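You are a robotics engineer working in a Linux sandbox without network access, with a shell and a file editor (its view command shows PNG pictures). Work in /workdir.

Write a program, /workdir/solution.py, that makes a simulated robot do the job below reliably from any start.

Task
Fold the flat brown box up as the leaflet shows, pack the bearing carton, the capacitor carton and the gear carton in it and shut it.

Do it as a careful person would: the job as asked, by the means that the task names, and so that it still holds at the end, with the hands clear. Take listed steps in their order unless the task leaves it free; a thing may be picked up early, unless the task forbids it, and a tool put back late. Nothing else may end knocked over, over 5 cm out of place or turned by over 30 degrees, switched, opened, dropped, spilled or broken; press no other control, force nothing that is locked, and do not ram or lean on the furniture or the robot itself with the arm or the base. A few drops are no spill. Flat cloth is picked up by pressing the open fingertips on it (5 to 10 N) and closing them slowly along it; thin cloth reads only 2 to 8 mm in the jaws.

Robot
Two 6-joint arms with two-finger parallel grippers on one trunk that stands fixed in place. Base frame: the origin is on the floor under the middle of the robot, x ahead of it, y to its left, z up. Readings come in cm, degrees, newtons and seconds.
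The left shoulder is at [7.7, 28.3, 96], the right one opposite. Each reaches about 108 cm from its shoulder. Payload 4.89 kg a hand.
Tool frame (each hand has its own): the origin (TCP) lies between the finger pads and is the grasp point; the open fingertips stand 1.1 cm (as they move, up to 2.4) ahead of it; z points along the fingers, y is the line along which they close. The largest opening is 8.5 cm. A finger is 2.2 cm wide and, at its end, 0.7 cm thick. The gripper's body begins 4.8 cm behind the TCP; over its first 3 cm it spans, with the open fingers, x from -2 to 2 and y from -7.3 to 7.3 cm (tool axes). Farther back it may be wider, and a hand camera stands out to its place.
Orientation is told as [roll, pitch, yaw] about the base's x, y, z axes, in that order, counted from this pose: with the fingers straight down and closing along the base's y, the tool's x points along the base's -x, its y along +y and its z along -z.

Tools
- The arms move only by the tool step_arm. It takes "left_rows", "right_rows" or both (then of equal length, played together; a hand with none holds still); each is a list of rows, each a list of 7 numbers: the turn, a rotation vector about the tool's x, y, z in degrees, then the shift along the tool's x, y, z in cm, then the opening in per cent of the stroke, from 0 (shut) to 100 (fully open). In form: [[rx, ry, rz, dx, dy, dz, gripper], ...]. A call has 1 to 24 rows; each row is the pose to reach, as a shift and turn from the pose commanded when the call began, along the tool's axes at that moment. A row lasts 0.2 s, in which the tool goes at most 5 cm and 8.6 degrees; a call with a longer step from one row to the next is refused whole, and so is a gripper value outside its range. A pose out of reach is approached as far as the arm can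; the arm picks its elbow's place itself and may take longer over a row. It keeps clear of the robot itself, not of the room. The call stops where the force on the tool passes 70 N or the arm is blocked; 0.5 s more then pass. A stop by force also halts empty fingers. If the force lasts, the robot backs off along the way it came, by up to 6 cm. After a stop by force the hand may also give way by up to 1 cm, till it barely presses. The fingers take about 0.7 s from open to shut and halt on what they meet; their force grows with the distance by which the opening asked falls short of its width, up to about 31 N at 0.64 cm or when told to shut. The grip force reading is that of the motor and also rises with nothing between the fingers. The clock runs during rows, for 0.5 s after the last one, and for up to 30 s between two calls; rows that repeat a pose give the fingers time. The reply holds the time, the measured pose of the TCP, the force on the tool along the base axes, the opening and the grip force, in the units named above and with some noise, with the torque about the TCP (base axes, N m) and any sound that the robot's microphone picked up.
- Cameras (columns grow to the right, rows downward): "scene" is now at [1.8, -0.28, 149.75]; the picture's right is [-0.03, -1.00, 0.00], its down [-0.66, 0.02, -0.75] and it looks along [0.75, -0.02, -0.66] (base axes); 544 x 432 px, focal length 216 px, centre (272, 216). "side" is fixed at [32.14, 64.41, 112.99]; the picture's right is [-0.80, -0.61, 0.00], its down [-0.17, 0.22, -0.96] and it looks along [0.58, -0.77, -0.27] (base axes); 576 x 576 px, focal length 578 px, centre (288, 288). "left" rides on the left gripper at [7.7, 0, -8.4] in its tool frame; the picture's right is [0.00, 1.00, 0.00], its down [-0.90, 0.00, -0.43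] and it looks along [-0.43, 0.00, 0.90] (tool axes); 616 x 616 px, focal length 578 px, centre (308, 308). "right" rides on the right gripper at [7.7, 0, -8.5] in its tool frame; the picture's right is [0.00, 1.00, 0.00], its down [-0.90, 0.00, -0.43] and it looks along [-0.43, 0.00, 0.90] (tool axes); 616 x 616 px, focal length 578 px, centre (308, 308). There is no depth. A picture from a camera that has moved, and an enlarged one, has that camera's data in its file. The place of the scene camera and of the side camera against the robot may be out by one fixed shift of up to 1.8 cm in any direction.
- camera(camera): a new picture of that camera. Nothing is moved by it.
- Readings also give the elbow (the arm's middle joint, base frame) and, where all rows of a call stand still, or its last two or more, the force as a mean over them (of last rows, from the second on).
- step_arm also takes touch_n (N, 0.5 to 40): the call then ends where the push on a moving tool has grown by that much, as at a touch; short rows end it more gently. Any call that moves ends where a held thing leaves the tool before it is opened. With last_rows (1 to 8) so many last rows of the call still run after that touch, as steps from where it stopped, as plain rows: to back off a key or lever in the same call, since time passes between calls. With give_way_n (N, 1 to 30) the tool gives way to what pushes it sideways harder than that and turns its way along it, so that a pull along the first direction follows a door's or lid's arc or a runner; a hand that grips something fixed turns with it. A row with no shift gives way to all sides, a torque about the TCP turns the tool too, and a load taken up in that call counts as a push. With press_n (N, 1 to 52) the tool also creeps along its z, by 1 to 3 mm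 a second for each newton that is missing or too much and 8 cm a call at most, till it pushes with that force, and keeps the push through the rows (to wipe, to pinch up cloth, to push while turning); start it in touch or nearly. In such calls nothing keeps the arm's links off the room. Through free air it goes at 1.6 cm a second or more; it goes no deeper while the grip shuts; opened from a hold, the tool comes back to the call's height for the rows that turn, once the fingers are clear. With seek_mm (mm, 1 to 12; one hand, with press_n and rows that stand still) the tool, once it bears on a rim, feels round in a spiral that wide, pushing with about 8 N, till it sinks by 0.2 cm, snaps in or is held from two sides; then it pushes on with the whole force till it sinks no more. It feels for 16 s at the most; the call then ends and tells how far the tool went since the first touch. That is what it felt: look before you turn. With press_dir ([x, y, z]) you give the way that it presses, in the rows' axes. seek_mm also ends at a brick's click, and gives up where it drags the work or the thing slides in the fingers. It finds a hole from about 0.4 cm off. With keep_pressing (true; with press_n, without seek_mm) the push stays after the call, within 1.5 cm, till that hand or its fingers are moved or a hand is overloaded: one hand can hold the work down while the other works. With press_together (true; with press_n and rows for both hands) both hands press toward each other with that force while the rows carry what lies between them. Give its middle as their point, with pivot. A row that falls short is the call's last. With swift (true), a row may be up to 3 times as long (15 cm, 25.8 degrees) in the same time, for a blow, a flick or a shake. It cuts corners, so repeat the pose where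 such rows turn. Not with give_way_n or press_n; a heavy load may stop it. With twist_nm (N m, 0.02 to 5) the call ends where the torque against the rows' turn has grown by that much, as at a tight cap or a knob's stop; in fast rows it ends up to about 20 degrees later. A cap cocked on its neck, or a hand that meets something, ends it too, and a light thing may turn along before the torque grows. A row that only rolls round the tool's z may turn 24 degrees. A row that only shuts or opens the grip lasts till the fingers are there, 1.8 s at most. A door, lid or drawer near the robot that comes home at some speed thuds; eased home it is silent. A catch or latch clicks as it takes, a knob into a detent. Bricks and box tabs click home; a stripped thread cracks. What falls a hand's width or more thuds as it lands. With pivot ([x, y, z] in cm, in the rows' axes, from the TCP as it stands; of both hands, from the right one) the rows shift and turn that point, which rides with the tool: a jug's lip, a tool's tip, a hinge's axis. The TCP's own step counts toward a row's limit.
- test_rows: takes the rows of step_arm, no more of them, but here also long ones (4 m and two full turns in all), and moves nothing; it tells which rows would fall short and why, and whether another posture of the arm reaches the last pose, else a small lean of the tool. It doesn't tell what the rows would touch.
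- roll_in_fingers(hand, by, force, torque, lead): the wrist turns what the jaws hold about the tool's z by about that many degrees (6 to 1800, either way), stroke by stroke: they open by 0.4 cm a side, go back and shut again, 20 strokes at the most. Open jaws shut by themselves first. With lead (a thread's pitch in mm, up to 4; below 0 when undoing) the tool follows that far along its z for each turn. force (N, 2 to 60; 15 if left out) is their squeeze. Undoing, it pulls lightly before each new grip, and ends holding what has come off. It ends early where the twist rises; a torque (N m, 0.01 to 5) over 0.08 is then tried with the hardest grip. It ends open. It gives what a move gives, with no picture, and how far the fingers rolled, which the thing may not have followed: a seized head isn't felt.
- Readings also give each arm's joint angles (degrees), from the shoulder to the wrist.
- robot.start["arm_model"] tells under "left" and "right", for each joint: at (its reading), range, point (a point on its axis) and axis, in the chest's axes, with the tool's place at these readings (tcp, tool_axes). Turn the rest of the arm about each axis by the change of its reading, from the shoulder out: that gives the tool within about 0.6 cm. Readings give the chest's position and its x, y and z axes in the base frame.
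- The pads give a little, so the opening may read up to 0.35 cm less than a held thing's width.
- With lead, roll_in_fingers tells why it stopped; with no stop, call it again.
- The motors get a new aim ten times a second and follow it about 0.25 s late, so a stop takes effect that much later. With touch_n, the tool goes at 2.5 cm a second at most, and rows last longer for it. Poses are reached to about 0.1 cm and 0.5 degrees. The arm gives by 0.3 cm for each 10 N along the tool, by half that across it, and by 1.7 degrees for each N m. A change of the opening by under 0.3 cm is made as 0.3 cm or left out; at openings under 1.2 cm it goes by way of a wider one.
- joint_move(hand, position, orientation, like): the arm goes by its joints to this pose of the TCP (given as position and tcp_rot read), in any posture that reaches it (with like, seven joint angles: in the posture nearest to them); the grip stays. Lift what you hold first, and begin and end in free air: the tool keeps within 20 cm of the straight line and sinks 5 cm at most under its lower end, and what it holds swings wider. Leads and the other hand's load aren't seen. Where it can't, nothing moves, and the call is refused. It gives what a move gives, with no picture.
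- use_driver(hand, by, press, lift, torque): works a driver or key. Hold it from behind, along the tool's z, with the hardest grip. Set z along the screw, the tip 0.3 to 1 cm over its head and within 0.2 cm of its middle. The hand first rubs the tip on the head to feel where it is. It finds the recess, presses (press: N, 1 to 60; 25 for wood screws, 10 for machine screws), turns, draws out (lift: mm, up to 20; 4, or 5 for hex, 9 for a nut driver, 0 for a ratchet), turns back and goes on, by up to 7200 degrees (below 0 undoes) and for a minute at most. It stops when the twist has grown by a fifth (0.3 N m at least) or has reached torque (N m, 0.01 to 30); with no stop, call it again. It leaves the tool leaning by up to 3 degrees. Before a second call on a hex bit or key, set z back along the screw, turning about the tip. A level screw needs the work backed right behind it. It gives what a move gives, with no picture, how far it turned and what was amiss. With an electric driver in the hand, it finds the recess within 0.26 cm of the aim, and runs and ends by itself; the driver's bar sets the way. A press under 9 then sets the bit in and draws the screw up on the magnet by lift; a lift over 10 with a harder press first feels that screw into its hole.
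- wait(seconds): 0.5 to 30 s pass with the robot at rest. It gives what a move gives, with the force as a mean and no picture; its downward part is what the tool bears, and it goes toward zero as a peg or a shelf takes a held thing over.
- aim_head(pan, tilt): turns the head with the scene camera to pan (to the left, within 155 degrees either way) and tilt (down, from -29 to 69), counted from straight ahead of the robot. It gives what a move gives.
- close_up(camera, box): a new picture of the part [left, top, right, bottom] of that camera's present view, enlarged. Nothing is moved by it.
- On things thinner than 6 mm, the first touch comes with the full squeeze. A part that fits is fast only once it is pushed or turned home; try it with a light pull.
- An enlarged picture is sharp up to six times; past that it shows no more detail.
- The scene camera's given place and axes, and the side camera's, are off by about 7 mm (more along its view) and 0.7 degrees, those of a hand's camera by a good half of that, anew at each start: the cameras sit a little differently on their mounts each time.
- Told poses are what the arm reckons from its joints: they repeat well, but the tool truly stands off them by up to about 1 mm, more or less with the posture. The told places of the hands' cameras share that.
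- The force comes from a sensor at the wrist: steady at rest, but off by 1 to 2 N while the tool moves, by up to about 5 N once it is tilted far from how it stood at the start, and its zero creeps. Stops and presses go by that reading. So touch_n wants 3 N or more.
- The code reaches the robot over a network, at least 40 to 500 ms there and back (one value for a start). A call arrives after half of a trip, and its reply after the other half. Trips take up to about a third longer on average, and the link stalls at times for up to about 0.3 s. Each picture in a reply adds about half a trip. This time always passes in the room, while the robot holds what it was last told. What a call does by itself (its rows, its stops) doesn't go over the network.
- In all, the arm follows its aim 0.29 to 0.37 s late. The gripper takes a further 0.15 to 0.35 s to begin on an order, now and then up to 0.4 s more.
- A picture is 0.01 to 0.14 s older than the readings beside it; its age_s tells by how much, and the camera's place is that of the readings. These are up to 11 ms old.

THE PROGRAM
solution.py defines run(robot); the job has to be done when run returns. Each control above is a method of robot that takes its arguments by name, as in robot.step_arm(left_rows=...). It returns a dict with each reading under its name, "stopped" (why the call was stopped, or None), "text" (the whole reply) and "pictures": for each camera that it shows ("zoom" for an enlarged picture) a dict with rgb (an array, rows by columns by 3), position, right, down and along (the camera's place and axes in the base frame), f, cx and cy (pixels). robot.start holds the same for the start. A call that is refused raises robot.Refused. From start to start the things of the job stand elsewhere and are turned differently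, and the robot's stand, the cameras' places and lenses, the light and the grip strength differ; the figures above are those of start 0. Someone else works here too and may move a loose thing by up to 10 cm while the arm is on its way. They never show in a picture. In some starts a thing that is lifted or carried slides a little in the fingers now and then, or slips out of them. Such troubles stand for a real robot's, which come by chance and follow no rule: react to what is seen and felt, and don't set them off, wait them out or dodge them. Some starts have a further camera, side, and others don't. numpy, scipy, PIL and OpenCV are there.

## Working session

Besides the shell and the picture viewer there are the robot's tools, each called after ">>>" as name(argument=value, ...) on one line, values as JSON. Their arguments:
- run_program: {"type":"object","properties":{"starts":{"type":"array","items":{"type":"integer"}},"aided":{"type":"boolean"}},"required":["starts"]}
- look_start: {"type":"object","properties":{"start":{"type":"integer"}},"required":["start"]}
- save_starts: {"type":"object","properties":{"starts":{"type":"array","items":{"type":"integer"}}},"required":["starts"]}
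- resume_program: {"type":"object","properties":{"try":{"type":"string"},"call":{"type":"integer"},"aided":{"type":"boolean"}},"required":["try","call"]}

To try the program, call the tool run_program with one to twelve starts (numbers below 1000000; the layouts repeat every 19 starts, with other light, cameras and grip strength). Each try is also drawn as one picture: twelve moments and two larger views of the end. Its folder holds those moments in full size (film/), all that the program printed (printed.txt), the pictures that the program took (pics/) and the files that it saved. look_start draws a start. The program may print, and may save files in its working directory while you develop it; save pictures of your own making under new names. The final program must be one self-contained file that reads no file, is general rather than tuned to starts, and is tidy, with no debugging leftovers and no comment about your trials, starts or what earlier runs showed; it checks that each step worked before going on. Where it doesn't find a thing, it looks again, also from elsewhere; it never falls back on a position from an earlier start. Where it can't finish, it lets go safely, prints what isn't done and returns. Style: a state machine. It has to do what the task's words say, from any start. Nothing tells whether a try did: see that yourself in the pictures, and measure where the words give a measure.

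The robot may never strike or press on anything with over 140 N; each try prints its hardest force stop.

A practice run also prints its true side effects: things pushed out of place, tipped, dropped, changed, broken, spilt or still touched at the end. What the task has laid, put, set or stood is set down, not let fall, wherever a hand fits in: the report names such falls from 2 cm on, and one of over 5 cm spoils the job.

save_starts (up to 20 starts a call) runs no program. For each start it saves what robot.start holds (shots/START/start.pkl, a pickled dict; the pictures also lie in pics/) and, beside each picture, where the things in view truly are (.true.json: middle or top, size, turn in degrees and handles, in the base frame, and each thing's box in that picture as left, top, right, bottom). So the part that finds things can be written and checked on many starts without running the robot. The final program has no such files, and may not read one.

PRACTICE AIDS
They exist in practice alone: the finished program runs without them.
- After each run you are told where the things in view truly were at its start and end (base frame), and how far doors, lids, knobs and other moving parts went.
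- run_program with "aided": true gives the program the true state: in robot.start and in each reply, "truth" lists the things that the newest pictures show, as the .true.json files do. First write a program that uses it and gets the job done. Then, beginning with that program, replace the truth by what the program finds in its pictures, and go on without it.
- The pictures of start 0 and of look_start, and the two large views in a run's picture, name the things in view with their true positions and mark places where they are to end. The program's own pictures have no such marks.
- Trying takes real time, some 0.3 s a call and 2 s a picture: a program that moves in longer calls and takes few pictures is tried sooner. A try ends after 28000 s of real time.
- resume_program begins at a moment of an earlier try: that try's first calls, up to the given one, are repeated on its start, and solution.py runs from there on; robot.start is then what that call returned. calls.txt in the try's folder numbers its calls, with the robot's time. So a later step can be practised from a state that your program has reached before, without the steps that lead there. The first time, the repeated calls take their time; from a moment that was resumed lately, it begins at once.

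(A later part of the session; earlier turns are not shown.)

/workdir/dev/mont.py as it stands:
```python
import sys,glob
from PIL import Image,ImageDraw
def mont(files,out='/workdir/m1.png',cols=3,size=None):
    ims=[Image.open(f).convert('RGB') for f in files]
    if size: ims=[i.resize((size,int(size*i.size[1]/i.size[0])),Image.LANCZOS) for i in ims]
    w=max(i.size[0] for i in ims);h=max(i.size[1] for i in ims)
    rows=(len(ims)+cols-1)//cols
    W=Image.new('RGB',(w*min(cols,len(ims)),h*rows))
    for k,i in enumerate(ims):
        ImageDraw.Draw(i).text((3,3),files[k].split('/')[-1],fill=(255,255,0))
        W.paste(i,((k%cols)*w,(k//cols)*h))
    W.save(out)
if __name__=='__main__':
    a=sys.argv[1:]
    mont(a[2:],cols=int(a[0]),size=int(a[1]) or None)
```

```bash
cd /workdir/dev; wc -l core.py model.py eyes.py eyes2.py job.py; cat eyes.py
```

```text
  271 core.py
  137 model.py
  212 eyes.py
  227 eyes2.py
  606 job.py
 1453 total


# ---------------------------------------------------------------- pictures

FLANKS = 0, 90, 180, 270  # a carton's upright faces, by their turn
BENCH_SHADE = 4.7  # the gear carton has the bench's hue, so pictures of cartons are scaled to show the bench this bright


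def band(values, low, high, soft):
    """1 between low and high, fading to 0 over soft beyond them."""
    return np.clip(np.minimum(values - low, high - values) / soft + 1, 0, 1)


def likeness(colour, stuff):
    """How well colours (logarithms of red, green and blue) suit the card, the bench or a carton, from 0 to 1."""
    red, green, blue = np.moveaxis(colour, -1, 0)
    if stuff == "card":
        return band(green - red, -0.30, -0.13, 0.07) * band(blue - red, -0.72, -0.37, 0.15) * band(red, 3.6, 9, 0.3)
    if stuff == "bearing":
        return band(blue - red, 0.3, 9, 0.2) * band(blue - green, 0.15, 9, 0.1)
    if stuff == "capacitor":
        return band(green - red, 0.15, 9, 0.12) * band(green - blue, 0.14, 9, 0.1)
    wood = band(green - red, -0.8, -0.33, 0.1) * band(blue - red, -9, -0.95, 0.2)
    return wood if stuff == "bench" else wood * band(red, BENCH_SHADE + 0.38, 9, 0.2)


class View:
    """A picture, the place where its camera is told to be, and the arms' outline at that time."""

    def __init__(self, camera, picture, balls, tint):
        self.camera = camera
        self.told = Pose(picture["position"], np.column_stack([picture[key] for key in ("right", "down", "along")]))
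        self.pose = self.told
        self.focal, self.centre = picture["f"], vec(picture["cx"], picture["cy"]) - 0.5
        self.colour = np.log(cv2.GaussianBlur(np.float32(picture["rgb"]), (0, 0), 0.7) + 6) - np.float32(tint)
        self.balls = balls[np.linalg.norm(balls[:, :3] - self.told.place, axis=1) > balls[:, 3] + 0.5]

    def mounted(self, error):
        """Corrects the camera's pose by a shift and a rotation vector in its own axes."""
        self.pose = self.told @ Pose(error[:3], Rotation.from_rotvec(error[3:], degrees=True).as_matrix())
        return self

    def without_print(self, point, dark):
        """A copy with the dark or the light lettering near a point wiped out, and with the bench at its usual shade."""
        plain = copy(self)
        size = 2 * int(0.3 * self.focal / np.linalg.norm(point - self.pose.place)) + 1
        plain.colour = cv2.morphologyEx(self.colour, cv2.MORPH_CLOSE if dark else cv2.MORPH_OPEN, np.ones((size, size)))
        bench = likeness(plain.colour, "bench") > 0.5
        if bench.mean() > 0.05:
            plain.colour += BENCH_SHADE - np.median(plain.colour[bench, 0])
        return plain

    def pixels(self, points):
        local = (points - self.pose.place) @ self.pose.axes
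        return self.centre + self.focal * local[..., :2] / np.maximum(local[..., 2:], 0.1)

    def colour_at(self, pixels):
        grid = np.float32(pixels).reshape(len(pixels), -1, 2)
        return cv2.remap(self.colour, grid, None, cv2.INTER_LINEAR, borderMode=cv2.BORDER_REPLICATE).reshape(*pixels.shape[:-1], 3)

    def shows(self, points):
        """Which points lie in the picture and not behind an arm."""
        pixels, rays, balls = self.pixels(points), points - self.pose.place, self.balls[:, :3] - self.pose.place
        inside = ((pixels > 3) & (pixels < np.array(self.colour.shape[1::-1]) - 4)).all(axis=-1)
        length = np.linalg.norm(rays, axis=-1, keepdims=True)
        along = rays / length @ balls.T
        behind = ((balls ** 2).sum(axis=1) - along ** 2 < self.balls[:, 3] ** 2) & (along > 0) & (along < length)
        return inside & ~behind.any(axis=-1)


class Map:
    """What a view shows of a level plane round a point: for each cell, its likeness to a stuff."""

    def __init__(self, view, stuff, middle, half, grain):
        self.eye, self.grain = view.pose.place, grain
        x, y = (np.arange(middle[k] - half, middle[k] + half, grain) for k in (0, 1))
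        self.cells = np.stack([*np.meshgrid(x, y, indexing="ij"), np.full((len(x), len(y)), middle[2])], axis=-1)
        self.seen = np.array([view.shows(row) for row in self.cells])
        self.colour = view.colour_at(view.pixels(self.cells))
        self.likeness = np.float32(likeness(self.colour, stuff) * self.seen)

    def silhouette(self, figure, state, left_out=()):
        """The cells that a figure covers, as the camera sees it."""
        cover, first = np.zeros(self.seen.shape, np.uint8), self.cells[0, 0]
        for name, pose in figure.poses(state).items():
            if name not in left_out:
                rays = pose @ figure.panels[name].corners - self.eye
                corners = self.eye + rays * (first[2] - self.eye[2]) / np.minimum(rays[:, 2:], -1)
                cv2.fillConvexPoly(cover, np.int32(16 * (corners - first)[:, 1::-1] / self.grain), 1, shift=4)
        return cover

    def score(self, figure, state, left_out=()):
        """Cells of other colours under the figure count against it. Those of its own count only for a whole figure."""
        worth = self.likeness * (1 if left_out else 2) - self.seen
        return (worth * self.silhouette(figure, state, left_out)).sum() * self.grain ** 2

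    def locate(self, figure, state, yaws, shaded=()):
        """Slides the silhouette over the map at each turn, not minding shaded parts. Tells the best fit and its state."""
        worth, best = np.float32(np.where(self.seen, 2 * self.likeness - 1, -0.1)), (-np.inf, state)
        for yaw in yaws:
            trial = vec(*state[:3], yaw, *state[4:])
            cover = self.silhouette(figure, trial)
            pattern = 1.0 * cover + self.silhouette(figure, trial, shaded) - cv2.dilate(cover, np.ones((7, 7), np.uint8))
            left, top, width, height = cv2.boundingRect(np.uint8(pattern != 0))
            pattern = np.float32(pattern[top:top + height, left:left + width])
            match = cv2.matchTemplate(worth, pattern, cv2.TM_CCORR) / np.abs(pattern).sum()
            if match.max() > best[0]:
                trial[:2] += self.grain * (np.unravel_index(match.argmax(), match.shape) - vec(top, left))
                best = match.max(), trial
        return best


class Figure:
    """A thing of flat parts. Its state is x, y, z and yaw, followed by the angles of its creases."""

    def __init__(self, stuff, panels, thickness, poses):
        self.stuff, self.panels, self.thickness, self.poses = stuff, panels, thickness, poses

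    @classmethod
    def box(cls):
        return cls("card", PANELS, CARD, lambda state: panel_poses(level_pose(*state[:4]), dict(zip(RANGES, state[4:]))))

    @classmethod
    def carton(cls, name, size):
        faces = {"top": (ORIGIN.moved(size[2] * Z), size[0], size[1])}
        for yaw in FLANKS:
            width, depth = size[:2] if yaw % 180 == 0 else size[1::-1]
            faces[yaw] = level_pose(0, 0, 0, yaw) @ Pose([0, -depth / 2, size[2] / 2], turn(U, 90)), width, size[2]
        panels = {key: Panel(None, across(-b / 2, b / 2, a / 2, a / 2)) for key, (_, a, b) in faces.items()}
        return cls(name, panels, 0.0, lambda state: {key: level_pose(*state) @ face[0] for key, face in faces.items()})


class Edges:
    """The rim points of a figure that a view should show, and the edges that the picture has near them."""

    def __init__(self, view, figure, state, reach, left_out=()):
        self.view = view
        poses = {name: pose for name, pose in figure.poses(state).items() if name not in left_out}
        self.parts, self.local, points, runs, outward, through = self._rims(figure, poses)
        seen = view.shows(points) & ~self._hidden(figure, poses, points)
        at = view.pixels(points)
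        self.scale = view.focal / ((points - view.pose.place) @ view.pose.axes[:, 2])
        run, out, through = ((view.pixels(points + 0.01 * way) - at) / (0.01 * self.scale[:, None])
                             for way in (runs, outward, through))
        length = np.linalg.norm(run, axis=1)
        normal = run[:, ::-1] * (1, -1) / length[:, None]
        facing = (normal * out).sum(axis=1)
        normal *= np.where(facing < 0, -1, 1)[:, None]
        seen &= length > 0.3
        self.parts, self.local, self.scale, self.normal = self.parts[seen], self.local[seen], self.scale[seen], normal[seen]
        self.strength, self.found = np.zeros(0), at[seen]
        if seen.any():
            cut = (through * normal).sum(axis=1) * figure.thickness
            self._search(figure.stuff, run[seen], cut[seen], np.abs(facing[seen]), reach)

    def _rims(self, figure, poses):
        """Rim points on the faces turned to the camera. Of creases, only those that stand out as a ridge."""
        sides = {name: np.sign((self.view.pose.place - pose @ figure.panels[name].corners[0]) @ pose.axes[:, 2])
                 for name, pose in poses.items()}
        rims = []
        for name, pose in poses.items():
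            panel, normal, side = figure.panels[name], pose.axes[:, 2], sides[name]
            keep = np.ones(len(panel.rim), bool)
            for other in poses:
                if name == figure.panels[other].parent or other == panel.parent:
                    if side > 0 or (sides[other] < 0 and poses[other].axes[:, 2] @ normal > cos(30)):
                        keep &= ~(panel if other == panel.parent else figure.panels[other]).on_crease(panel.rim)
            local, edge = panel.rim[keep] + side * figure.thickness / 2 * Z, panel.edge[keep]
            rims.append((np.full(len(local), name, object), local, pose @ local, panel.runs[edge] @ pose.axes.T,
                         panel.outward[edge] @ pose.axes.T, np.tile(-side * normal, (len(local), 1))))
        return map(np.concatenate, zip(*rims))

    def _hidden(self, figure, poses, points):
        hidden = np.zeros(len(points), bool)
        for name, pose in poses.items():
            eye, local = (self.view.pose.place - pose.place) @ pose.axes, (points - pose.place) @ pose.axes
            beyond = (local[:, 2] * np.sign(eye[2]) < -0.05) & (self.parts != name)
            share = local[beyond, 2:] / (local[beyond, 2:] - eye[2])
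            hidden[beyond] |= figure.panels[name].holds(local[beyond] + share * (eye - local[beyond]), figure.thickness / 2)
        return hidden

    def _search(self, stuff, run, cut, facing, reach):
        """Seeks the strongest edge across each rim point; a cut face that shows adds a second edge behind it."""
        grain, span, inner = 0.05, 2, 8
        count = int(reach / grain)
        offsets = grain * np.arange(-count - inner, count + inner + 1)
        across_rim = self.found[:, None] + (self.scale[:, None] * self.normal)[:, None] * offsets[:, None]
        along_rim = (self.scale[:, None] * run)[:, None] * np.linspace(-0.3, 0.3, 5)[:, None]
        colour = self.view.colour_at(across_rim[:, :, None] + along_rim[:, None]).mean(axis=2)
        contrast = np.sqrt(((np.roll(colour, span, axis=1) - np.roll(colour, -span, axis=1)) ** 2).mean(axis=2))
        rows, places = np.arange(len(run))[:, None], np.arange(inner, inner + 2 * count + 1)
        behind = np.round(np.maximum(cut, 0) / grain).astype(int)[:, None]
        strength = (np.sqrt(contrast[:, places]) + np.sqrt(contrast[rows, places + behind])) ** 2 / 4
        within = np.where((facing < 0.12) & (cut > 0), -3, np.clip(facing * 2 / grain, 3, 5)).astype(int)[:, None]
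        strength *= 0.1 + 0.9 * likeness(colour[rows, places - within], stuff)
        best = np.argmax(strength * np.exp(-0.7 * (offsets[places] / reach) ** 2), axis=1)
        self.strength = strength[rows[:, 0], best]
        self.found = across_rim[rows[:, 0], places[best]]

    def score(self):
        """Above zero for each rim point that has an edge by it, below for each that has none. An edge counts once."""
        apart = (self.found[:, None] - self.found) / self.scale[:, None, None]
        beside = np.abs((apart * self.normal[:, None]).sum(axis=2)) < 0.2
        sharing = (beside * np.maximum(0, 1 - np.linalg.norm(apart, axis=2) / 0.7)).sum(axis=1)
        return np.clip(0.4 * np.log(self.strength / 0.07 + 0.01), -0.6, 0.6) / sharing

    def misses(self, poses):
        """How far each edge that was found lies from its rim point, in cm."""
        points = np.empty_like(self.local)
        for name in set(self.parts):
            points[self.parts == name] = poses[name] @ self.local[self.parts == name]
        return ((self.view.pixels(points) - self.found) * self.normal).sum(axis=1) / self.scale
```

```bash
cd /workdir/dev; cat eyes2.py
```

```text
# ---------------------------------------------------------------- eyes

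BOX = Figure.box()
FLAT = np.zeros(len(RANGES))
YAWS = range(-45, 46, 3)
CARD_COLOUR = vec(0, -0.2, -0.52)
MOUNT_ERRORS = {"scene": vec(1.2, 1.2, 1.4, 0.6, 0.6, 0.6), **{hand: vec(0.3, 0.3, 0.4, 0.35, 0.35, 0.35) for hand in HANDS}}


def state_of(pose, angles=None):
    return vec(*pose.place, pose.yaw, *([angles[name] for name in RANGES] if angles else []))


def family(names):
    """These panels and all that hang on them."""
    found = set(names)
    for name, panel in PANELS.items():
        if panel.parent in found:
            found.add(name)
    return found


class Eyes:
    """Takes pictures and fits the box and the cartons to them."""

    def __init__(self, robot, arms):
        self.robot, self.arms = robot, arms
        self.mounts = {camera: np.zeros(6) for camera in MOUNT_ERRORS}
        self.tints = {camera: np.zeros(3) for camera in MOUNT_ERRORS}
        self.survey, self.surveyed = [], None  # the pictures of the flat blank, and its state in them
        self.overview = None

    # ------------------------------------------------------------ taking pictures

    def _view(self, camera, picture):
        balls = np.vstack([self.arms.balls(hand, self.arms.joint_angles(hand), self.arms.measured(hand).gap) for hand in HANDS])
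        return View(camera, picture, balls, self.tints[camera]).mounted(self.mounts[camera])

    def view(self, camera):
        return self._view(camera, self.robot.camera(camera=camera)["pictures"][camera])

    def face(self, point):
        """Turns the head to a point."""
        way = point - self.view("scene").pose.place
        self.robot.aim_head(pan=float(np.degrees(np.arctan2(way[1], way[0]))),
                            tilt=float(np.degrees(np.arctan2(-way[2], np.linalg.norm(way[:2])))))
        self.overview = self.view("scene")

    def close_up(self, point, half):
        """The scene camera's picture of all within half of a point, as far as it is in its view."""
        whole = self.overview
        size = np.array(whole.colour.shape[1::-1])
        span = size * min(0.5, whole.focal * half / ((point - whole.pose.place) @ whole.pose.axes[:, 2]) / size[0])
        middle = np.clip(whole.pixels(point), span, size - span)
        box = [*(middle - span).astype(int).tolist(), *(middle + span).astype(int).tolist()]
        return self._view("scene", self.robot.close_up(camera="scene", box=box)["pictures"]["zoom"])

    # ------------------------------------------------------------ fitting

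    def fit(self, figure, state, spread, views, reaches, left_out=(), cameras=()):
        """Moves a state, and the mounts of the named cameras, till the figure's rims lie on the pictures' edges."""
        start = np.concatenate([state, *[np.zeros(6) for _ in cameras]])
        scale = np.concatenate([spread, *[MOUNT_ERRORS[camera] for camera in cameras]])
        free = np.flatnonzero(scale)
        values = np.concatenate([state, *[self.mounts[camera] for camera in cameras]])

        def take(values):
            self.mounts.update(zip(cameras, values[len(state):].reshape(-1, 6)))
            for view in views if cameras else ():
                view.mounted(self.mounts[view.camera])
            return values[:len(state)]

        def misses(values):
            poses = figure.poses(take(values))
            return np.concatenate([some.misses(poses) for some in edges])

        for reach in reaches:
            edges = [Edges(view, figure, take(values), reach, left_out) for view in views]
            miss, weight = misses(values), np.tanh(np.concatenate([some.strength for some in edges]) / 0.2) ** 2 / 0.3 ** 2
            rates = np.array([misses(values + 0.01 * scale * np.eye(len(values))[k]) - miss for k in free]).T / 0.01
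            step = np.zeros(len(free))
            for width in np.geomspace(reach, max(0.06, reach / 5), 6):
                trust = rates.T * weight / (1 + ((miss + rates @ step) / width) ** 2)
                step = -np.linalg.solve(trust @ rates + np.eye(len(free)), trust @ miss + (values - start)[free] / scale[free])
            values[free] += step * scale[free]
        return take(values)

    @staticmethod
    def scores(figure, state, views, reach=0.15, left_out=()):
        """The part and the score of each rim point in view."""
        edges = [Edges(view, figure, state, reach, left_out) for view in views]
        return np.concatenate([some.parts for some in edges]), np.concatenate([some.score() for some in edges])

    def rating(self, state, views, maps, left_out=()):
        """How well a state of the box agrees with the pictures, by its edges and by its silhouette."""
        return (self.scores(BOX, state, views, 0.25, left_out)[1].sum()
                + sum(plan.score(BOX, state, left_out) for plan in maps))

    def unfold(self, state, views, maps, unsure):
        """Tries the unsure creases through their ranges, from the floor outward, keeping the likeliest few states."""
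        names = [name for name in PANELS if name in unsure]
        states = [state]
        for done, name in enumerate(names, 1):
            left_out, scored = family(names[done:]), []
            index = 4 + list(RANGES).index(name)
            for known in states:
                trials = [vec(*known[:index], angle, *known[index + 1:])
                          for angle in steps(*RANGES[name], 1.5 if name in ("back wall", "lid") else 3)]
                sums = [self.rating(trial, views, maps, left_out) - 0.02 * abs(trial[index] - state[index]) for trial in trials]
                scored += [(total, trial) for k, (total, trial) in enumerate(zip(sums, trials))
                           if total == max(sums[max(0, k - 2):k + 3])]
            states = [trial for _, trial in sorted(scored, key=lambda pair: -pair[0])[:3]]
        return states

    # ------------------------------------------------------------ the box

    def find_blank(self):
        """Looks for the flat blank ahead, and then to either side."""
        for y in (0, 45, -45):
            self.face(vec(70, y, 76))
            view = self.close_up(vec(70, y, 76), 60)
            match, state = max((Map(view, "card", vec(70, y, z), 62, 0.6).locate(BOX, vec(70, y, z, 0, *FLAT), YAWS)
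                                for z in range(64, 90, 4)), key=lambda found: found[0])
            print('     locate', match, state[:4])  #DEV
            if match > 0.5:
                return level_pose(*self.fit(BOX, state, vec(3, 3, 3, 4, *FLAT), [view], (2, 1.2, 0.6, 0.4))[:4])
        raise Trouble("the blank is nowhere to be seen")

    def calibrate(self, views, box):
        """Fits the flat blank and the cameras' mounts to pictures from several sides."""
        self.survey = views
        state = self.fit(BOX, vec(*state_of(box), *FLAT), vec(3, 3, 3, 3, *FLAT), views,
                         (3, 2, 1.2, 0.8, 0.5, 0.3, 0.2, 0.2), cameras=list(self.mounts))
        quality = [self.scores(BOX, state, [view])[1].mean() for view in views]
        print('     calibrated', state[:4], np.array(quality), self.mounts)  #DEV
        if min(quality) < 0.1:
            self.mounts = {camera: np.zeros(6) for camera in MOUNT_ERRORS}
            raise Trouble("the pictures of the blank do not agree")
        self.surveyed = state
        spots = level_pose(*state[:4]) @ np.array([(u, v, CARD) for u in range(-7, 8, 2) for v in range(-30, 18, 2)])
        for camera in self.tints:
            colour = np.median(np.vstack([view.colour_at(view.pixels(spots[view.shows(spots)]))
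                                          for view in views if view.camera == camera]), axis=0)
            self.tints[camera] += colour - colour[0] - CARD_COLOUR
        return level_pose(*state[:4])

    def settle(self, box, height):
        """Fits the survey's pictures anew to the bench's height as it was felt. Tells the box's corrected pose."""
        was = self.surveyed
        spread = vec(3, 3, 0.02, 3, *FLAT)
        self.surveyed = self.fit(BOX, vec(*was[:2], height, *was[3:]), spread, self.survey, (0.5, 0.3, 0.2), cameras=list(self.mounts))
        print('     settled', self.surveyed[:4], self.mounts)  #DEV
        return level_pose(*(state_of(box) + (self.surveyed - was)[:4]))

    def measure(self, hand, box, angles, unsure, worked):
        """Where the box is and how its creases stand, by the scene camera and a hand's. Unworked creases stay flat."""
        views = [self.close_up(box @ vec(0, -7, 2), 30), self.view(hand)]
        lying = vec(1.5, 1.5, 0, 3, *FLAT)
        bending = vec(0.5, 0.5, 0, 1, *[4 * (name in worked) for name in RANGES])
        loose = family(unsure)
        state = self.fit(BOX, state_of(box, angles), lying, views, (1.2, 0.6, 0.3), loose)
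        quality = self.scores(BOX, state, views, 0.2, loose)[1].mean()
        if quality < 0.2:
            views[0] = self.close_up(box @ vec(0, -7, 2), 45)
            rough = Map(views[0], "card", state, 55, 0.5).locate(BOX, state, YAWS, loose)[1]
            guesses = [vec(*(near[:2] + shift), *near[2:]) for near in (state, rough) for shift in product((-1.5, 0, 1.5), repeat=2)]
            fits = [self.fit(BOX, guess, lying, views, (1.2, 0.6, 0.3), loose) for guess in guesses]
            state = max(fits, key=lambda trial: self.scores(BOX, trial, views, 0.2, loose)[1].sum())
            print('     locate', rough[:4], state[:4])  #DEV
        maps = [Map(view, "card", state[:3] - 7 * V, 34, 0.34) for view in views]
        for _ in range(2):
            fits = [self.fit(BOX, trial, bending, views, (0.4, 0.2)) for trial in self.unfold(state, views, maps, unsure)]
            state = max(fits, key=lambda trial: self.rating(trial, views, maps))
            parts, scores = self.scores(BOX, state, views, 0.2)
            unsure = {name for name in worked - unsure if scores[parts == name].sum() < -2.5}
            self.report = quality, scores.mean(), unsure, views, state  #DEV
            if not unsure:
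                break
        if scores.mean() < 0.12:
            raise Trouble("the box does not look as it should")
        return level_pose(*state[:4]), dict(zip(RANGES, state[4:]))

    def find_bench_edge(self, box):
        """How far ahead the bench begins: where its top, followed toward the robot, changes its shade."""
        plan = Map(self.survey[0].mounted(self.mounts["scene"]), "card", box @ vec(0, -7, 0), 34, 0.5)
        bare = plan.seen & (cv2.dilate(plan.likeness, np.ones((3, 3))) < 0.3)
        for row in range(len(bare) // 2, 3, -1):
            columns = bare[row - 3:row + 4].all(axis=0)
            if columns.sum() > 10:
                nearer, farther = (np.median(plan.colour[first:first + 3, columns], axis=0) for first in (row - 3, row + 1))
                if np.abs(np.median(farther - nearer, axis=0)).max() > 0.2:
                    return plan.cells[row, 0, 0] - 0.7
        return box.place[0] - 12

    # ------------------------------------------------------------ the cartons

    def find_carton(self, name, view, middle, half, nearest, share):
        """The carton within half of a point and no nearer than nearest, if that share of its top's outline shows.

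        It may lie on any of its faces, or up on the box's wall.
        """
        def locate(figure, point, half, grain, step):
            plan = Map(view, name, point, half, grain)
            plan.likeness[plan.cells[..., 0] < nearest] = 0
            return plan.locate(figure, vec(*point, 0), range(-90, 90, step), FLANKS)

        view, fits = view.without_print(middle, dark=name == "gear"), []
        match, rough = locate(Figure.carton(name, CARTONS[name]), middle, half, 0.33, 15)
        sight = view.pose.place - rough[:3]
        for turns, height, bonus in ((0, 0, 0.08), (1, 0, 0), (2, 0, 0), (0, 4.9, 0)):
            size = np.roll(CARTONS[name], turns)
            size[:2].sort()
            figure = Figure.carton(name, size)
            state = locate(figure, rough[:3] + height / sight[2] * sight, 9, 0.2, 6)[1]
            state = self.fit(figure, state, vec(1, 1, 0.3, 8), [view], (0.7, 0.4, 0.25, 0.2))
            parts, scores = self.scores(figure, state, [view])
            top = scores[parts == "top"]
            count = len(figure.panels["top"].rim)
            fits.append((top.sum() / count + bonus, (top > 0).sum() / count, state, size))
        _, outlined, state, size = max(fits, key=lambda fit: fit[0])
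        self.report = match, [round(fit[0], 2) for fit in fits], outlined, state, size  #DEV
        if match < 0.35 or outlined < share:
            return None
        symmetry = 90 if size[0] == size[1] else 180
        return Carton(level_pose(*state[:3], (state[3] + symmetry / 2) % symmetry - symmetry / 2), size)
```

```bash
cd /workdir/dev; python mont.py 2 700 ../runs/050_start238/pics/000_scene.png ../runs/050_start238/pics/005_zoom.png ../runs/050_start238/pics/000_left.png ../runs/050_start238/pics/000_right.png
```

```text
(no output)
```

View /workdir/m1.png

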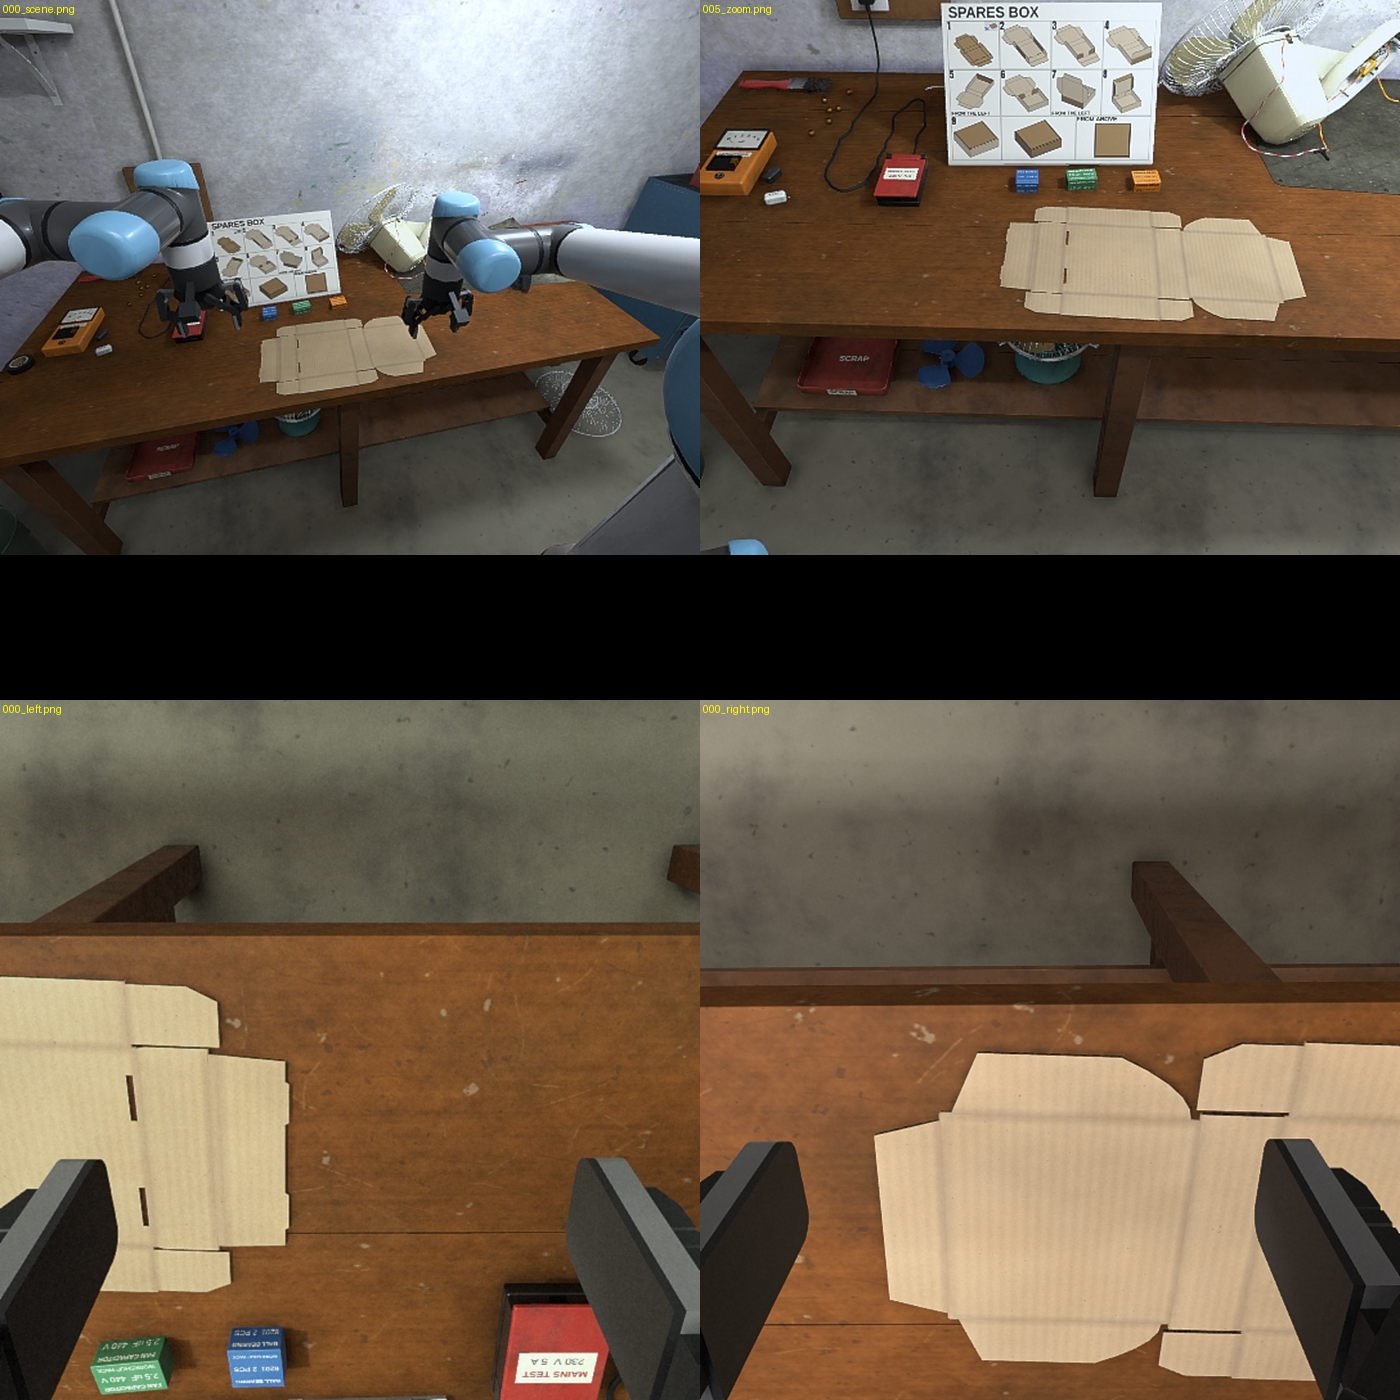

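```bash
cd /workdir/dev; cat job.py | sed -n 1,330p
```

```text
# ---------------------------------------------------------------- the job

SLOTS = {"bearing": vec(-4.9, -0.2, CARD), "capacitor": vec(0.2, -0.2, CARD), "gear": vec(5.1, -0.2, CARD)}
# Where to look for a carton, in this order: u, v, the hand's turn and its greatest lean.
POSTS = (22, -15, 0, 30), (0, 0, 0, 30), (20, 10, 0, 30), (12, 2, -90, 0), (20, -38, 0, 30), (2, -26, 0, 30), (2, 22, 0, 30)
PARKED = {LEFT: tip_at(vec(-6, 26, 24), UPRIGHT), RIGHT: tip_at(vec(-6, -44, 24), UPRIGHT)}
BLANK_ENDS = {LEFT: (vec(0, 18.2, 0), -V), RIGHT: (vec(0, -32.3, 0), V)}
WORK_PLACE = 72.3, 16.5  # as far out as the arms can fold, and so far left that the raised lid leaves room to pick
OTHER = {LEFT: RIGHT, RIGHT: LEFT}
TRIES = 6


def side_on(point, push):
    """The pose of upright shut fingers with their flat side, which does not climb a cut edge, at a point."""
    return tip_against(point, attitude(90 * push[1]), push)


def on_front_wall(lean=35):
    """The left hand's pose with the end of its fingers on the front wall's outer top corner."""
    axes = attitude(-90, lean, V)
    return tip_at(vec(0, 8.3, 5.1) - 0.35 * axes[:, 0], axes)


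def behind_lid(wall, lid, radius, lean):
    """The right hand's pose with its fingertips on the lid's outer face."""
    return Crease.of("lid", {"back wall": wall}).tip_on(lid, radius, attitude(90, lean, -V))


def inner_crease(wall, roll):
    """The inner wall's crease, with its angles counted from the bench."""
    crease = Crease.of("inner wall", {"front wall": wall, "inner wall": roll})
    return Crease(crease.point, crease.length, V)


def above(grasp, height=10.0):
    """The pose from which a grasp is approached: half way back along the fingers, the rest straight up."""
    drawn = grasp.drawn_back(min(5.0, height / 2))
    return drawn.moved((grasp.place[2] + height - drawn.place[2]) * Z)


def between(*states, count=6):
    """Even steps through a list of states, without the first."""
    return [state for a, b in zip(states, states[1:]) for state in np.linspace(a, b, count + 1)[1:]]


HOLDS = {
    "floor": (RIGHT, tip_at(vec(0, -3, CARD + 0.35), attitude(0, 35, -V)), 26),
    "front wall": (LEFT, on_front_wall(), 22),
    "lid": (LEFT, tip_at(vec(0, -15.5, CARD + 0.45), attitude(-90, 25, V)), 28),
}


class Job:
    """The states of the job. Each does its step, checks it and names the state that comes next."""

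    def __init__(self, robot):
        self.arms = Arms(robot)
        self.eyes = Eyes(robot, self.arms)
        self.box = None
        self.angles = {name: 0.0 for name in RANGES}
        self.unsure = set()  # creases that were worked on since the last look
        self.last_worked, self.worked = set(), set()
        self.bench_edge = None
        self.locked = False
        self.held_at = None
        self.cartons = {}
        self.waiting = list(CARTONS)
        self.carrier = self.carton_in_hand = None

    # ------------------------------------------------------------ moving and looking

    def at(self, hand):
        return self.box.inverse() @ self.arms.aim[hand]

    def go(self, hand, *poses, **options):
        """Moves a hand through poses given in the box frame."""
        self.arms.go(hand, *[self.box @ pose for pose in poses], **options)

    def feel(self, hand, shift, **options):
        return self.arms.feel(hand, self.box.axes @ shift, **options)

    def way(self, hand, goal, height):
        """Up and across to above the goal, with the fingertips no lower than height; in the base frame."""
        here = self.at(hand)
        way = [here.moved((height - here.tip[2]) * Z)] if here.tip[2] < height - 0.5 else []
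        return [self.box @ pose for pose in way + [goal.moved(max(0.0, height - goal.tip[2]) * Z)]]

    def travel(self, hand, goal, height=9.0):
        """Goes to the goal over the box, feeling its way down for the last stretch."""
        self.arms.fly({hand: self.way(hand, goal, height)})
        if goal.tip[2] < height:
            self.go(hand, goal, pace=0.5, touch_n=8)

    def park(self, *hands):
        self.arms.fly({hand: self.way(hand, PARKED[hand], 12) for hand in hands})

    def look(self, hand, u=0.0, v=0.0, axes=UPRIGHT):
        """Takes a hand's camera over a point of the box and measures where the box and its panels are."""
        self.travel(hand, tip_at(vec(u, v, 2), axes).drawn_back(21), height=12)
        self.measure(hand)

    def measure(self, hand):
        self.worked |= self.unsure
        self.box, self.angles = self.eyes.measure(hand, self.box, self.angles, self.unsure, self.worked)
        self.last_worked, self.unsure = self.unsure or self.last_worked, set()

    def expect(self, name, low, high=180):
        if not low <= self.angles[name] <= high:
            raise Trouble(f"the {name} stands at {self.angles[name]:.0f} degrees")

    def hold(self, place):
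        """Presses the box down with one hand, which goes on pressing while the other works."""
        if self.held_at != place:
            hand, pose, force = HOLDS[place]
            self.held_at = None
            self.travel(hand, pose.moved(0.8 * Z))
            if not self.feel(hand, -1.5 * Z, force=4, pace=0.2):
                raise Trouble(f"the {place} is not under the holding hand")
            self.arms.press(hand, force)
            self.held_at = place

    def let_go(self):
        """Sets down what is carried and takes both hands off the box, the holding one last."""
        if self.carrier and self.arms.measured(self.carrier).gap > self.arms.aim[self.carrier].gap + 0.5:
            self.arms.feel(self.carrier, -25 * Z, pace=0.4)
        for hand in (LEFT, RIGHT) if self.held_at == "floor" else (RIGHT, LEFT):
            gap = self.arms.measured(hand).gap
            if gap > 0.15:  # a front wall that is not locked springs open, and would wedge in narrow jaws
                self.arms.grip(hand, min(STROKE, gap + 1.5) if self.locked else STROKE)
            if self.box and self.at(hand).tip[2] < 21:
                self.arms.move({hand: [self.arms.aim[hand].drawn_back(8)]}, pace=2.0)
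        self.held_at = self.carrier = None
        if self.box:
            self.park(*HANDS)

    # ------------------------------------------------------------ ways of folding

    def touch_bench(self, hand, level):
        """Lowers the fingertips to just over the bench, or to a level where they are beyond its edge."""
        touched = self.feel(hand, -(self.at(hand).tip[2] + 0.3) * Z)
        self.go(hand, self.at(hand).moved((0.04 if touched else 0.3 + level) * Z))

    def pry_up(self, hand, name, crease, squeeze=0.75, angle=53):
        """Lifts a panel that lies flat, by the friction of the fingertips on its cut edge."""
        self.unsure.add(name)
        edge = crease.back(0, crease.length)
        self.travel(hand, side_on(edge + 0.8 * crease.out + 0.7 * Z, -crease.out))
        self.touch_bench(hand, 0.12 if name in self.worked else 0.0)  # higher a second time, to clear the bench's edge
        if not self.feel(hand, -1.6 * crease.out):
            raise Trouble("a panel's edge is not where it was seen")
        show(self, 'edge', [hand])  #DEV
        start, radius = self.at(hand), crease.length - squeeze
        arc = [start.moved(radius * crease.along(angle * share) - crease.length * crease.out)
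               for share in (0, 0, 0.15, 0.35, 0.55, 0.78, 1, 1)]
        self.go(hand, *arc, *[arc[-1].moved(by * crease.along(angle)) for by in (0.4, squeeze + 1.5)], pace=4.5)

    def sweep(self, hand, crease, rest, angle, seconds):
        """Folds a panel that stands off by rest degrees up to angle, holds it there and lets it go."""
        self.travel(hand, crease.pushing(rest).moved(1.3 * crease.out), height=7)
        self.go(hand, *[crease.pushing(a) for a in steps(rest, angle, 9)], pace=1.0)
        self.arms.wait(seconds)
        show(self, 'swept', [hand]); self.peek()  #DEV
        away = crease.pushing(90).moved((crease.length * cos(0.58 * angle - 14) + 0.5) * crease.out)
        self.go(hand, *[crease.pushing(a) for a in steps(angle, 90, 14)], away, away.moved(4 * Z), pace=1.5)

    def fold_flat_panel(self, hand, name, place, wanted, angle, seconds, pry_v=0.0, sweep_v=0.0):
        """Pries a panel off the bench and folds it past square, so far that it springs back to wanted."""
        if self.angles[name] >= wanted:
            return
        self.hold(place)
        crease = Crease.of(name, self.angles, v=pry_v)
        spot = 0.5 * crease.point[0], crease.point[1]
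        if self.angles[name] < 11:
            self.pry_up(hand, name, crease)
            self.look(hand, *spot)
            self.expect(name, 11)
        self.unsure |= family({name})
        self.sweep(hand, Crease.of(name, self.angles, v=sweep_v), self.angles[name] - 3, angle, seconds)
        self.look(hand, *spot)
        self.expect(name, wanted)

    def swing_ear(self, hand, side, end, axes):
        """Swings an ear in round its upright crease, well past square."""
        name = f"{NAME[side]} {end} ear"
        self.unsure |= {name, f"{NAME[side]} side"}
        crease = Crease.of(name, self.angles, u=10.05 * side)
        radius = crease.length - 1.2
        self.travel(hand, crease.tip_on(0, radius, axes).moved(2.8 * side * U), height=7)
        self.go(hand, *[crease.tip_on(a, radius, axes) for a in [*steps(0, 165, 10), *[165] * 10]], pace=1.5)
        back = [crease.tip_on(a, radius, axes) for a in steps(165, 75, 15)]
        self.go(hand, *back, back[-1].moved(5 * Z), pace=1.5)

    def square_side(self, side):
        """Nudges a side back upright, which the folding of its ear has leant outward."""
        crease = Crease.of(f"{NAME[side]} side", self.angles, v=1.0)
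        clear, home = (tip_against(crease.back(a, 3.4), UPRIGHT, -crease.out) for a in (58, 97))
        self.travel(LEFT, clear, height=6.5)
        self.go(LEFT, *[home] * 6, clear, clear.moved(4 * Z), pace=0.6)

    # ------------------------------------------------------------ states: folding

    def survey(self):
        """Finds the blank and the bench's edge, and learns how the cameras sit on their mounts."""
        self.arms.fly({hand: [Pose([48, y, self.arms.aim[hand].place[2] + 3], UPRIGHT)]
                       for hand, y in ((LEFT, 42), (RIGHT, -42))})
        self.box = self.eyes.find_blank()
        views = [self.eyes.close_up(self.box @ vec(0, -7, 0), 34)]
        for yaw, lean, outward in ((-80, 24, 1.0), (80, 10, 0.0), (0, 10, 0.0)):
            poses = {hand: tip_at(vec(0, v, 0), attitude(way * yaw, lean, way * outward * V - U)).drawn_back(23)
                     for hand, v, way in ((LEFT, 9, 1), (RIGHT, -22, -1))}
            self.arms.fly({hand: [self.box @ pose] for hand, pose in poses.items()})
            views += [self.eyes.view(hand) for hand in HANDS]
        self.box = self.eyes.calibrate(views, self.box)
        self.bench_edge = self.eyes.find_bench_edge(self.box)
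        return "place_blank"

    def place_blank(self):
        """Takes the blank lightly between the fingertips at its two ends and slides it to the work place."""
        def beside(hand, gap, height):
            end, inward = BLANK_ENDS[hand]
            return side_on(end - gap * inward + height * Z, inward)

        def squeeze(gap):
            self.arms.fly({hand: [self.box @ beside(hand, gap, level[hand])] * 4 for hand in HANDS}, pace=0.7)
            return (self.arms.force(LEFT) - self.arms.force(RIGHT)) @ self.box.axes[:, 1] / 2

        self.arms.fly({hand: self.way(hand, beside(hand, 1.8, 0), 6) for hand in HANDS})
        was = self.box
        self.measure(LEFT)
        if max(np.linalg.norm(was @ end - self.box @ end) for end, _ in BLANK_ENDS.values()) > 1.5:
            raise Trouble("the blank has been moved")
        if self.arms.move({hand: [self.box @ beside(hand, 1.8, 1.2)] for hand in HANDS}, pace=0.5, touch_n=8):
            raise Trouble("something lies beside the blank")
        felt = {hand: self.arms.aim[hand].tip[2] for hand in HANDS if self.feel(hand, -2.2 * Z, pace=0.15)}
        if not felt:
            raise Trouble("the bench is not at the height where it was seen")
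        self.box = self.eyes.settle(self.box, np.mean(list(felt.values())))
        level = {hand: felt.get(hand, self.box.place[2]) - self.box.place[2] + 0.05 for hand in HANDS}
        show(self, 'bench'); print(felt)  #DEV
        squeeze(1.8)
        idle = squeeze(0.5)
        gap = next((gap for gap in np.arange(0.05, -0.5, -0.05) if squeeze(gap) - idle > 2), None)
        show(self, f'squeezed {gap} {idle}')  #DEV
        if gap is None:
            raise Trouble("the blank is not between the hands")
        goal = level_pose(min(self.bench_edge + 10, WORK_PLACE[0]), WORK_PLACE[1], self.box.place[2], 0)
        self.arms.fly({hand: [pose @ beside(hand, gap, level[hand]) for pose in self.box.toward(goal, 16)] for hand in HANDS})
        self.box = goal
        show(self, 'carried')  #DEV
        self.arms.fly({hand: [goal @ beside(hand, 0.9, height) for height in (level[hand], 10)] for hand in HANDS}, pace=2.5)
        self.look(LEFT)
        off = goal.inverse() @ self.box
        if abs(off.place[0]) > 1.2 or abs(off.place[1]) > 2 or abs(off.yaw) > 3:
            raise Trouble("the blank slipped on the way")
        return "fold_sides"

    def fold_sides(self):
        for word in NAME.values():
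            self.fold_flat_panel(LEFT, f"{word} side", "floor", 81, 153, 25, pry_v=1.0, sweep_v=1.0)
        return "fold_front_ears"

    def fold_front_ears(self):
        self.hold("floor")
        for side, word in NAME.items():
            if self.angles[f"{word} front ear"] < 78:
                self.swing_ear(LEFT, side, "front", UPRIGHT)
                self.square_side(side)
                self.look(LEFT, 3 * side, 5)
                self.expect(f"{word} front ear", 78)
        return "raise_front_wall"

    def raise_front_wall(self):
        """Pries the inner wall off the bench and sweeps it over the front wall, to break in their creases."""
        self.hold("floor")
        if self.angles["inner wall"] + self.angles["front wall"] < 11:
            self.pry_up(LEFT, "inner wall", Crease(vec(0, 13.3, HALF), 4.9, V), squeeze=0.65, angle=65)
            self.look(LEFT, 0, 13)
            self.expect("inner wall", 11)
        self.unsure |= {"front wall", "inner wall"}
        states = (0, 16), (4, 45), (18, 72), (55, 75), (88, 80), (90, 105)
        way = [inner_crease(wall, roll).pushing(wall + roll) for wall, roll in [states[0], *between(*states, count=4)]]
        self.travel(LEFT, way[0].moved(1.3 * V))
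        self.go(LEFT, *way, *way[-1:] * 5, pace=0.9)
        self.go(LEFT, *way[:-14:-1], way[-13].moved(3 * V + 5 * Z), pace=1.5)
        self.look(LEFT, 0, 10)
        self.expect("front wall", 30)
        return "lock_front_wall"

    def roll_inner_wall(self):
        """Rolls the inner wall over the ears with the left jaws.

        The inner finger slides toward the crease as it pushes, which keeps the tabs clear of the floor.
        """
        def wide(v, z):
            return tip_at(vec(-5, v, z), attitude(0, 55, V), STROKE, finger=1)

        def jaws(roll):
            inner = inner_crease(90, roll).back(90 + roll, np.interp(roll, [57, 90, 180], [2.5, 3.8, 2.5]))
            outer = vec(0, np.interp(roll, [130, 180], [7.95, 8.2]), min(3.6, inner[2]))
            span = inner - outer
            lean = np.degrees(np.arctan2(span[2], -span[1]))
            return tip_at(outer - 5 * U, attitude(0, lean, V), np.linalg.norm(span), finger=1)

        self.travel(LEFT, wide(16.6, 4.6))
        self.go(LEFT, wide(12.5, 1.7), wide(10.3, 1.9), wide(7.95, 3.6), pace=0.9)
        way = [self.box @ jaws(roll) for roll in steps(57, 180, 6)]
        while way and (stopped := self.arms.move({LEFT: way}, pace=0.5)):
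            if "held thing" not in stopped:
                raise Trouble(f"the inner wall does not roll over ({stopped})")
            way = way[1 + np.argmin([np.linalg.norm(pose.tip - self.arms.measured(LEFT).tip) for pose in way]):]
        if self.arms.grip(LEFT, 0) > 1.2:  # the tabs are caught on the floor: rocking the jaws draws them up
            show(self, 'jammed'); self.peek()  #DEV
            rocked, level = (tip_at(vec(-5, 7.7, z), attitude(0, lean, V)) for z, lean in ((2.4, 20), (3.0, 0)))
            self.go(LEFT, rocked, rocked, level, pace=0.5, swing=4.0)
        show(self, 'rolled'); self.peek()  #DEV
        if not 0.7 < self.arms.grip(LEFT, 0.62) < 1.2:
            raise Trouble("the front wall is not in the jaws")

    def press_tabs_home(self):
        """Presses on the wall's top while the left jaws stroke it downward. Tells whether the tabs clicked."""
        self.held_at = None
        axes = attitude(90, 42, -V)
        wall = (self.box.inverse() @ self.arms.measured(LEFT)).place[1]
        self.travel(RIGHT, tip_at(vec(5.5, 0, 8), axes), height=8)
        self.go(RIGHT, tip_at(vec(5.5, wall - 0.4, 6.3) - 1.1 * axes[:, 0], axes), pace=0.5, touch_n=8)
        if not self.feel(RIGHT, -1.8 * Z, force=4, pace=0.2):
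            raise Trouble("the front wall is not under the right hand")
        heard = ""
```

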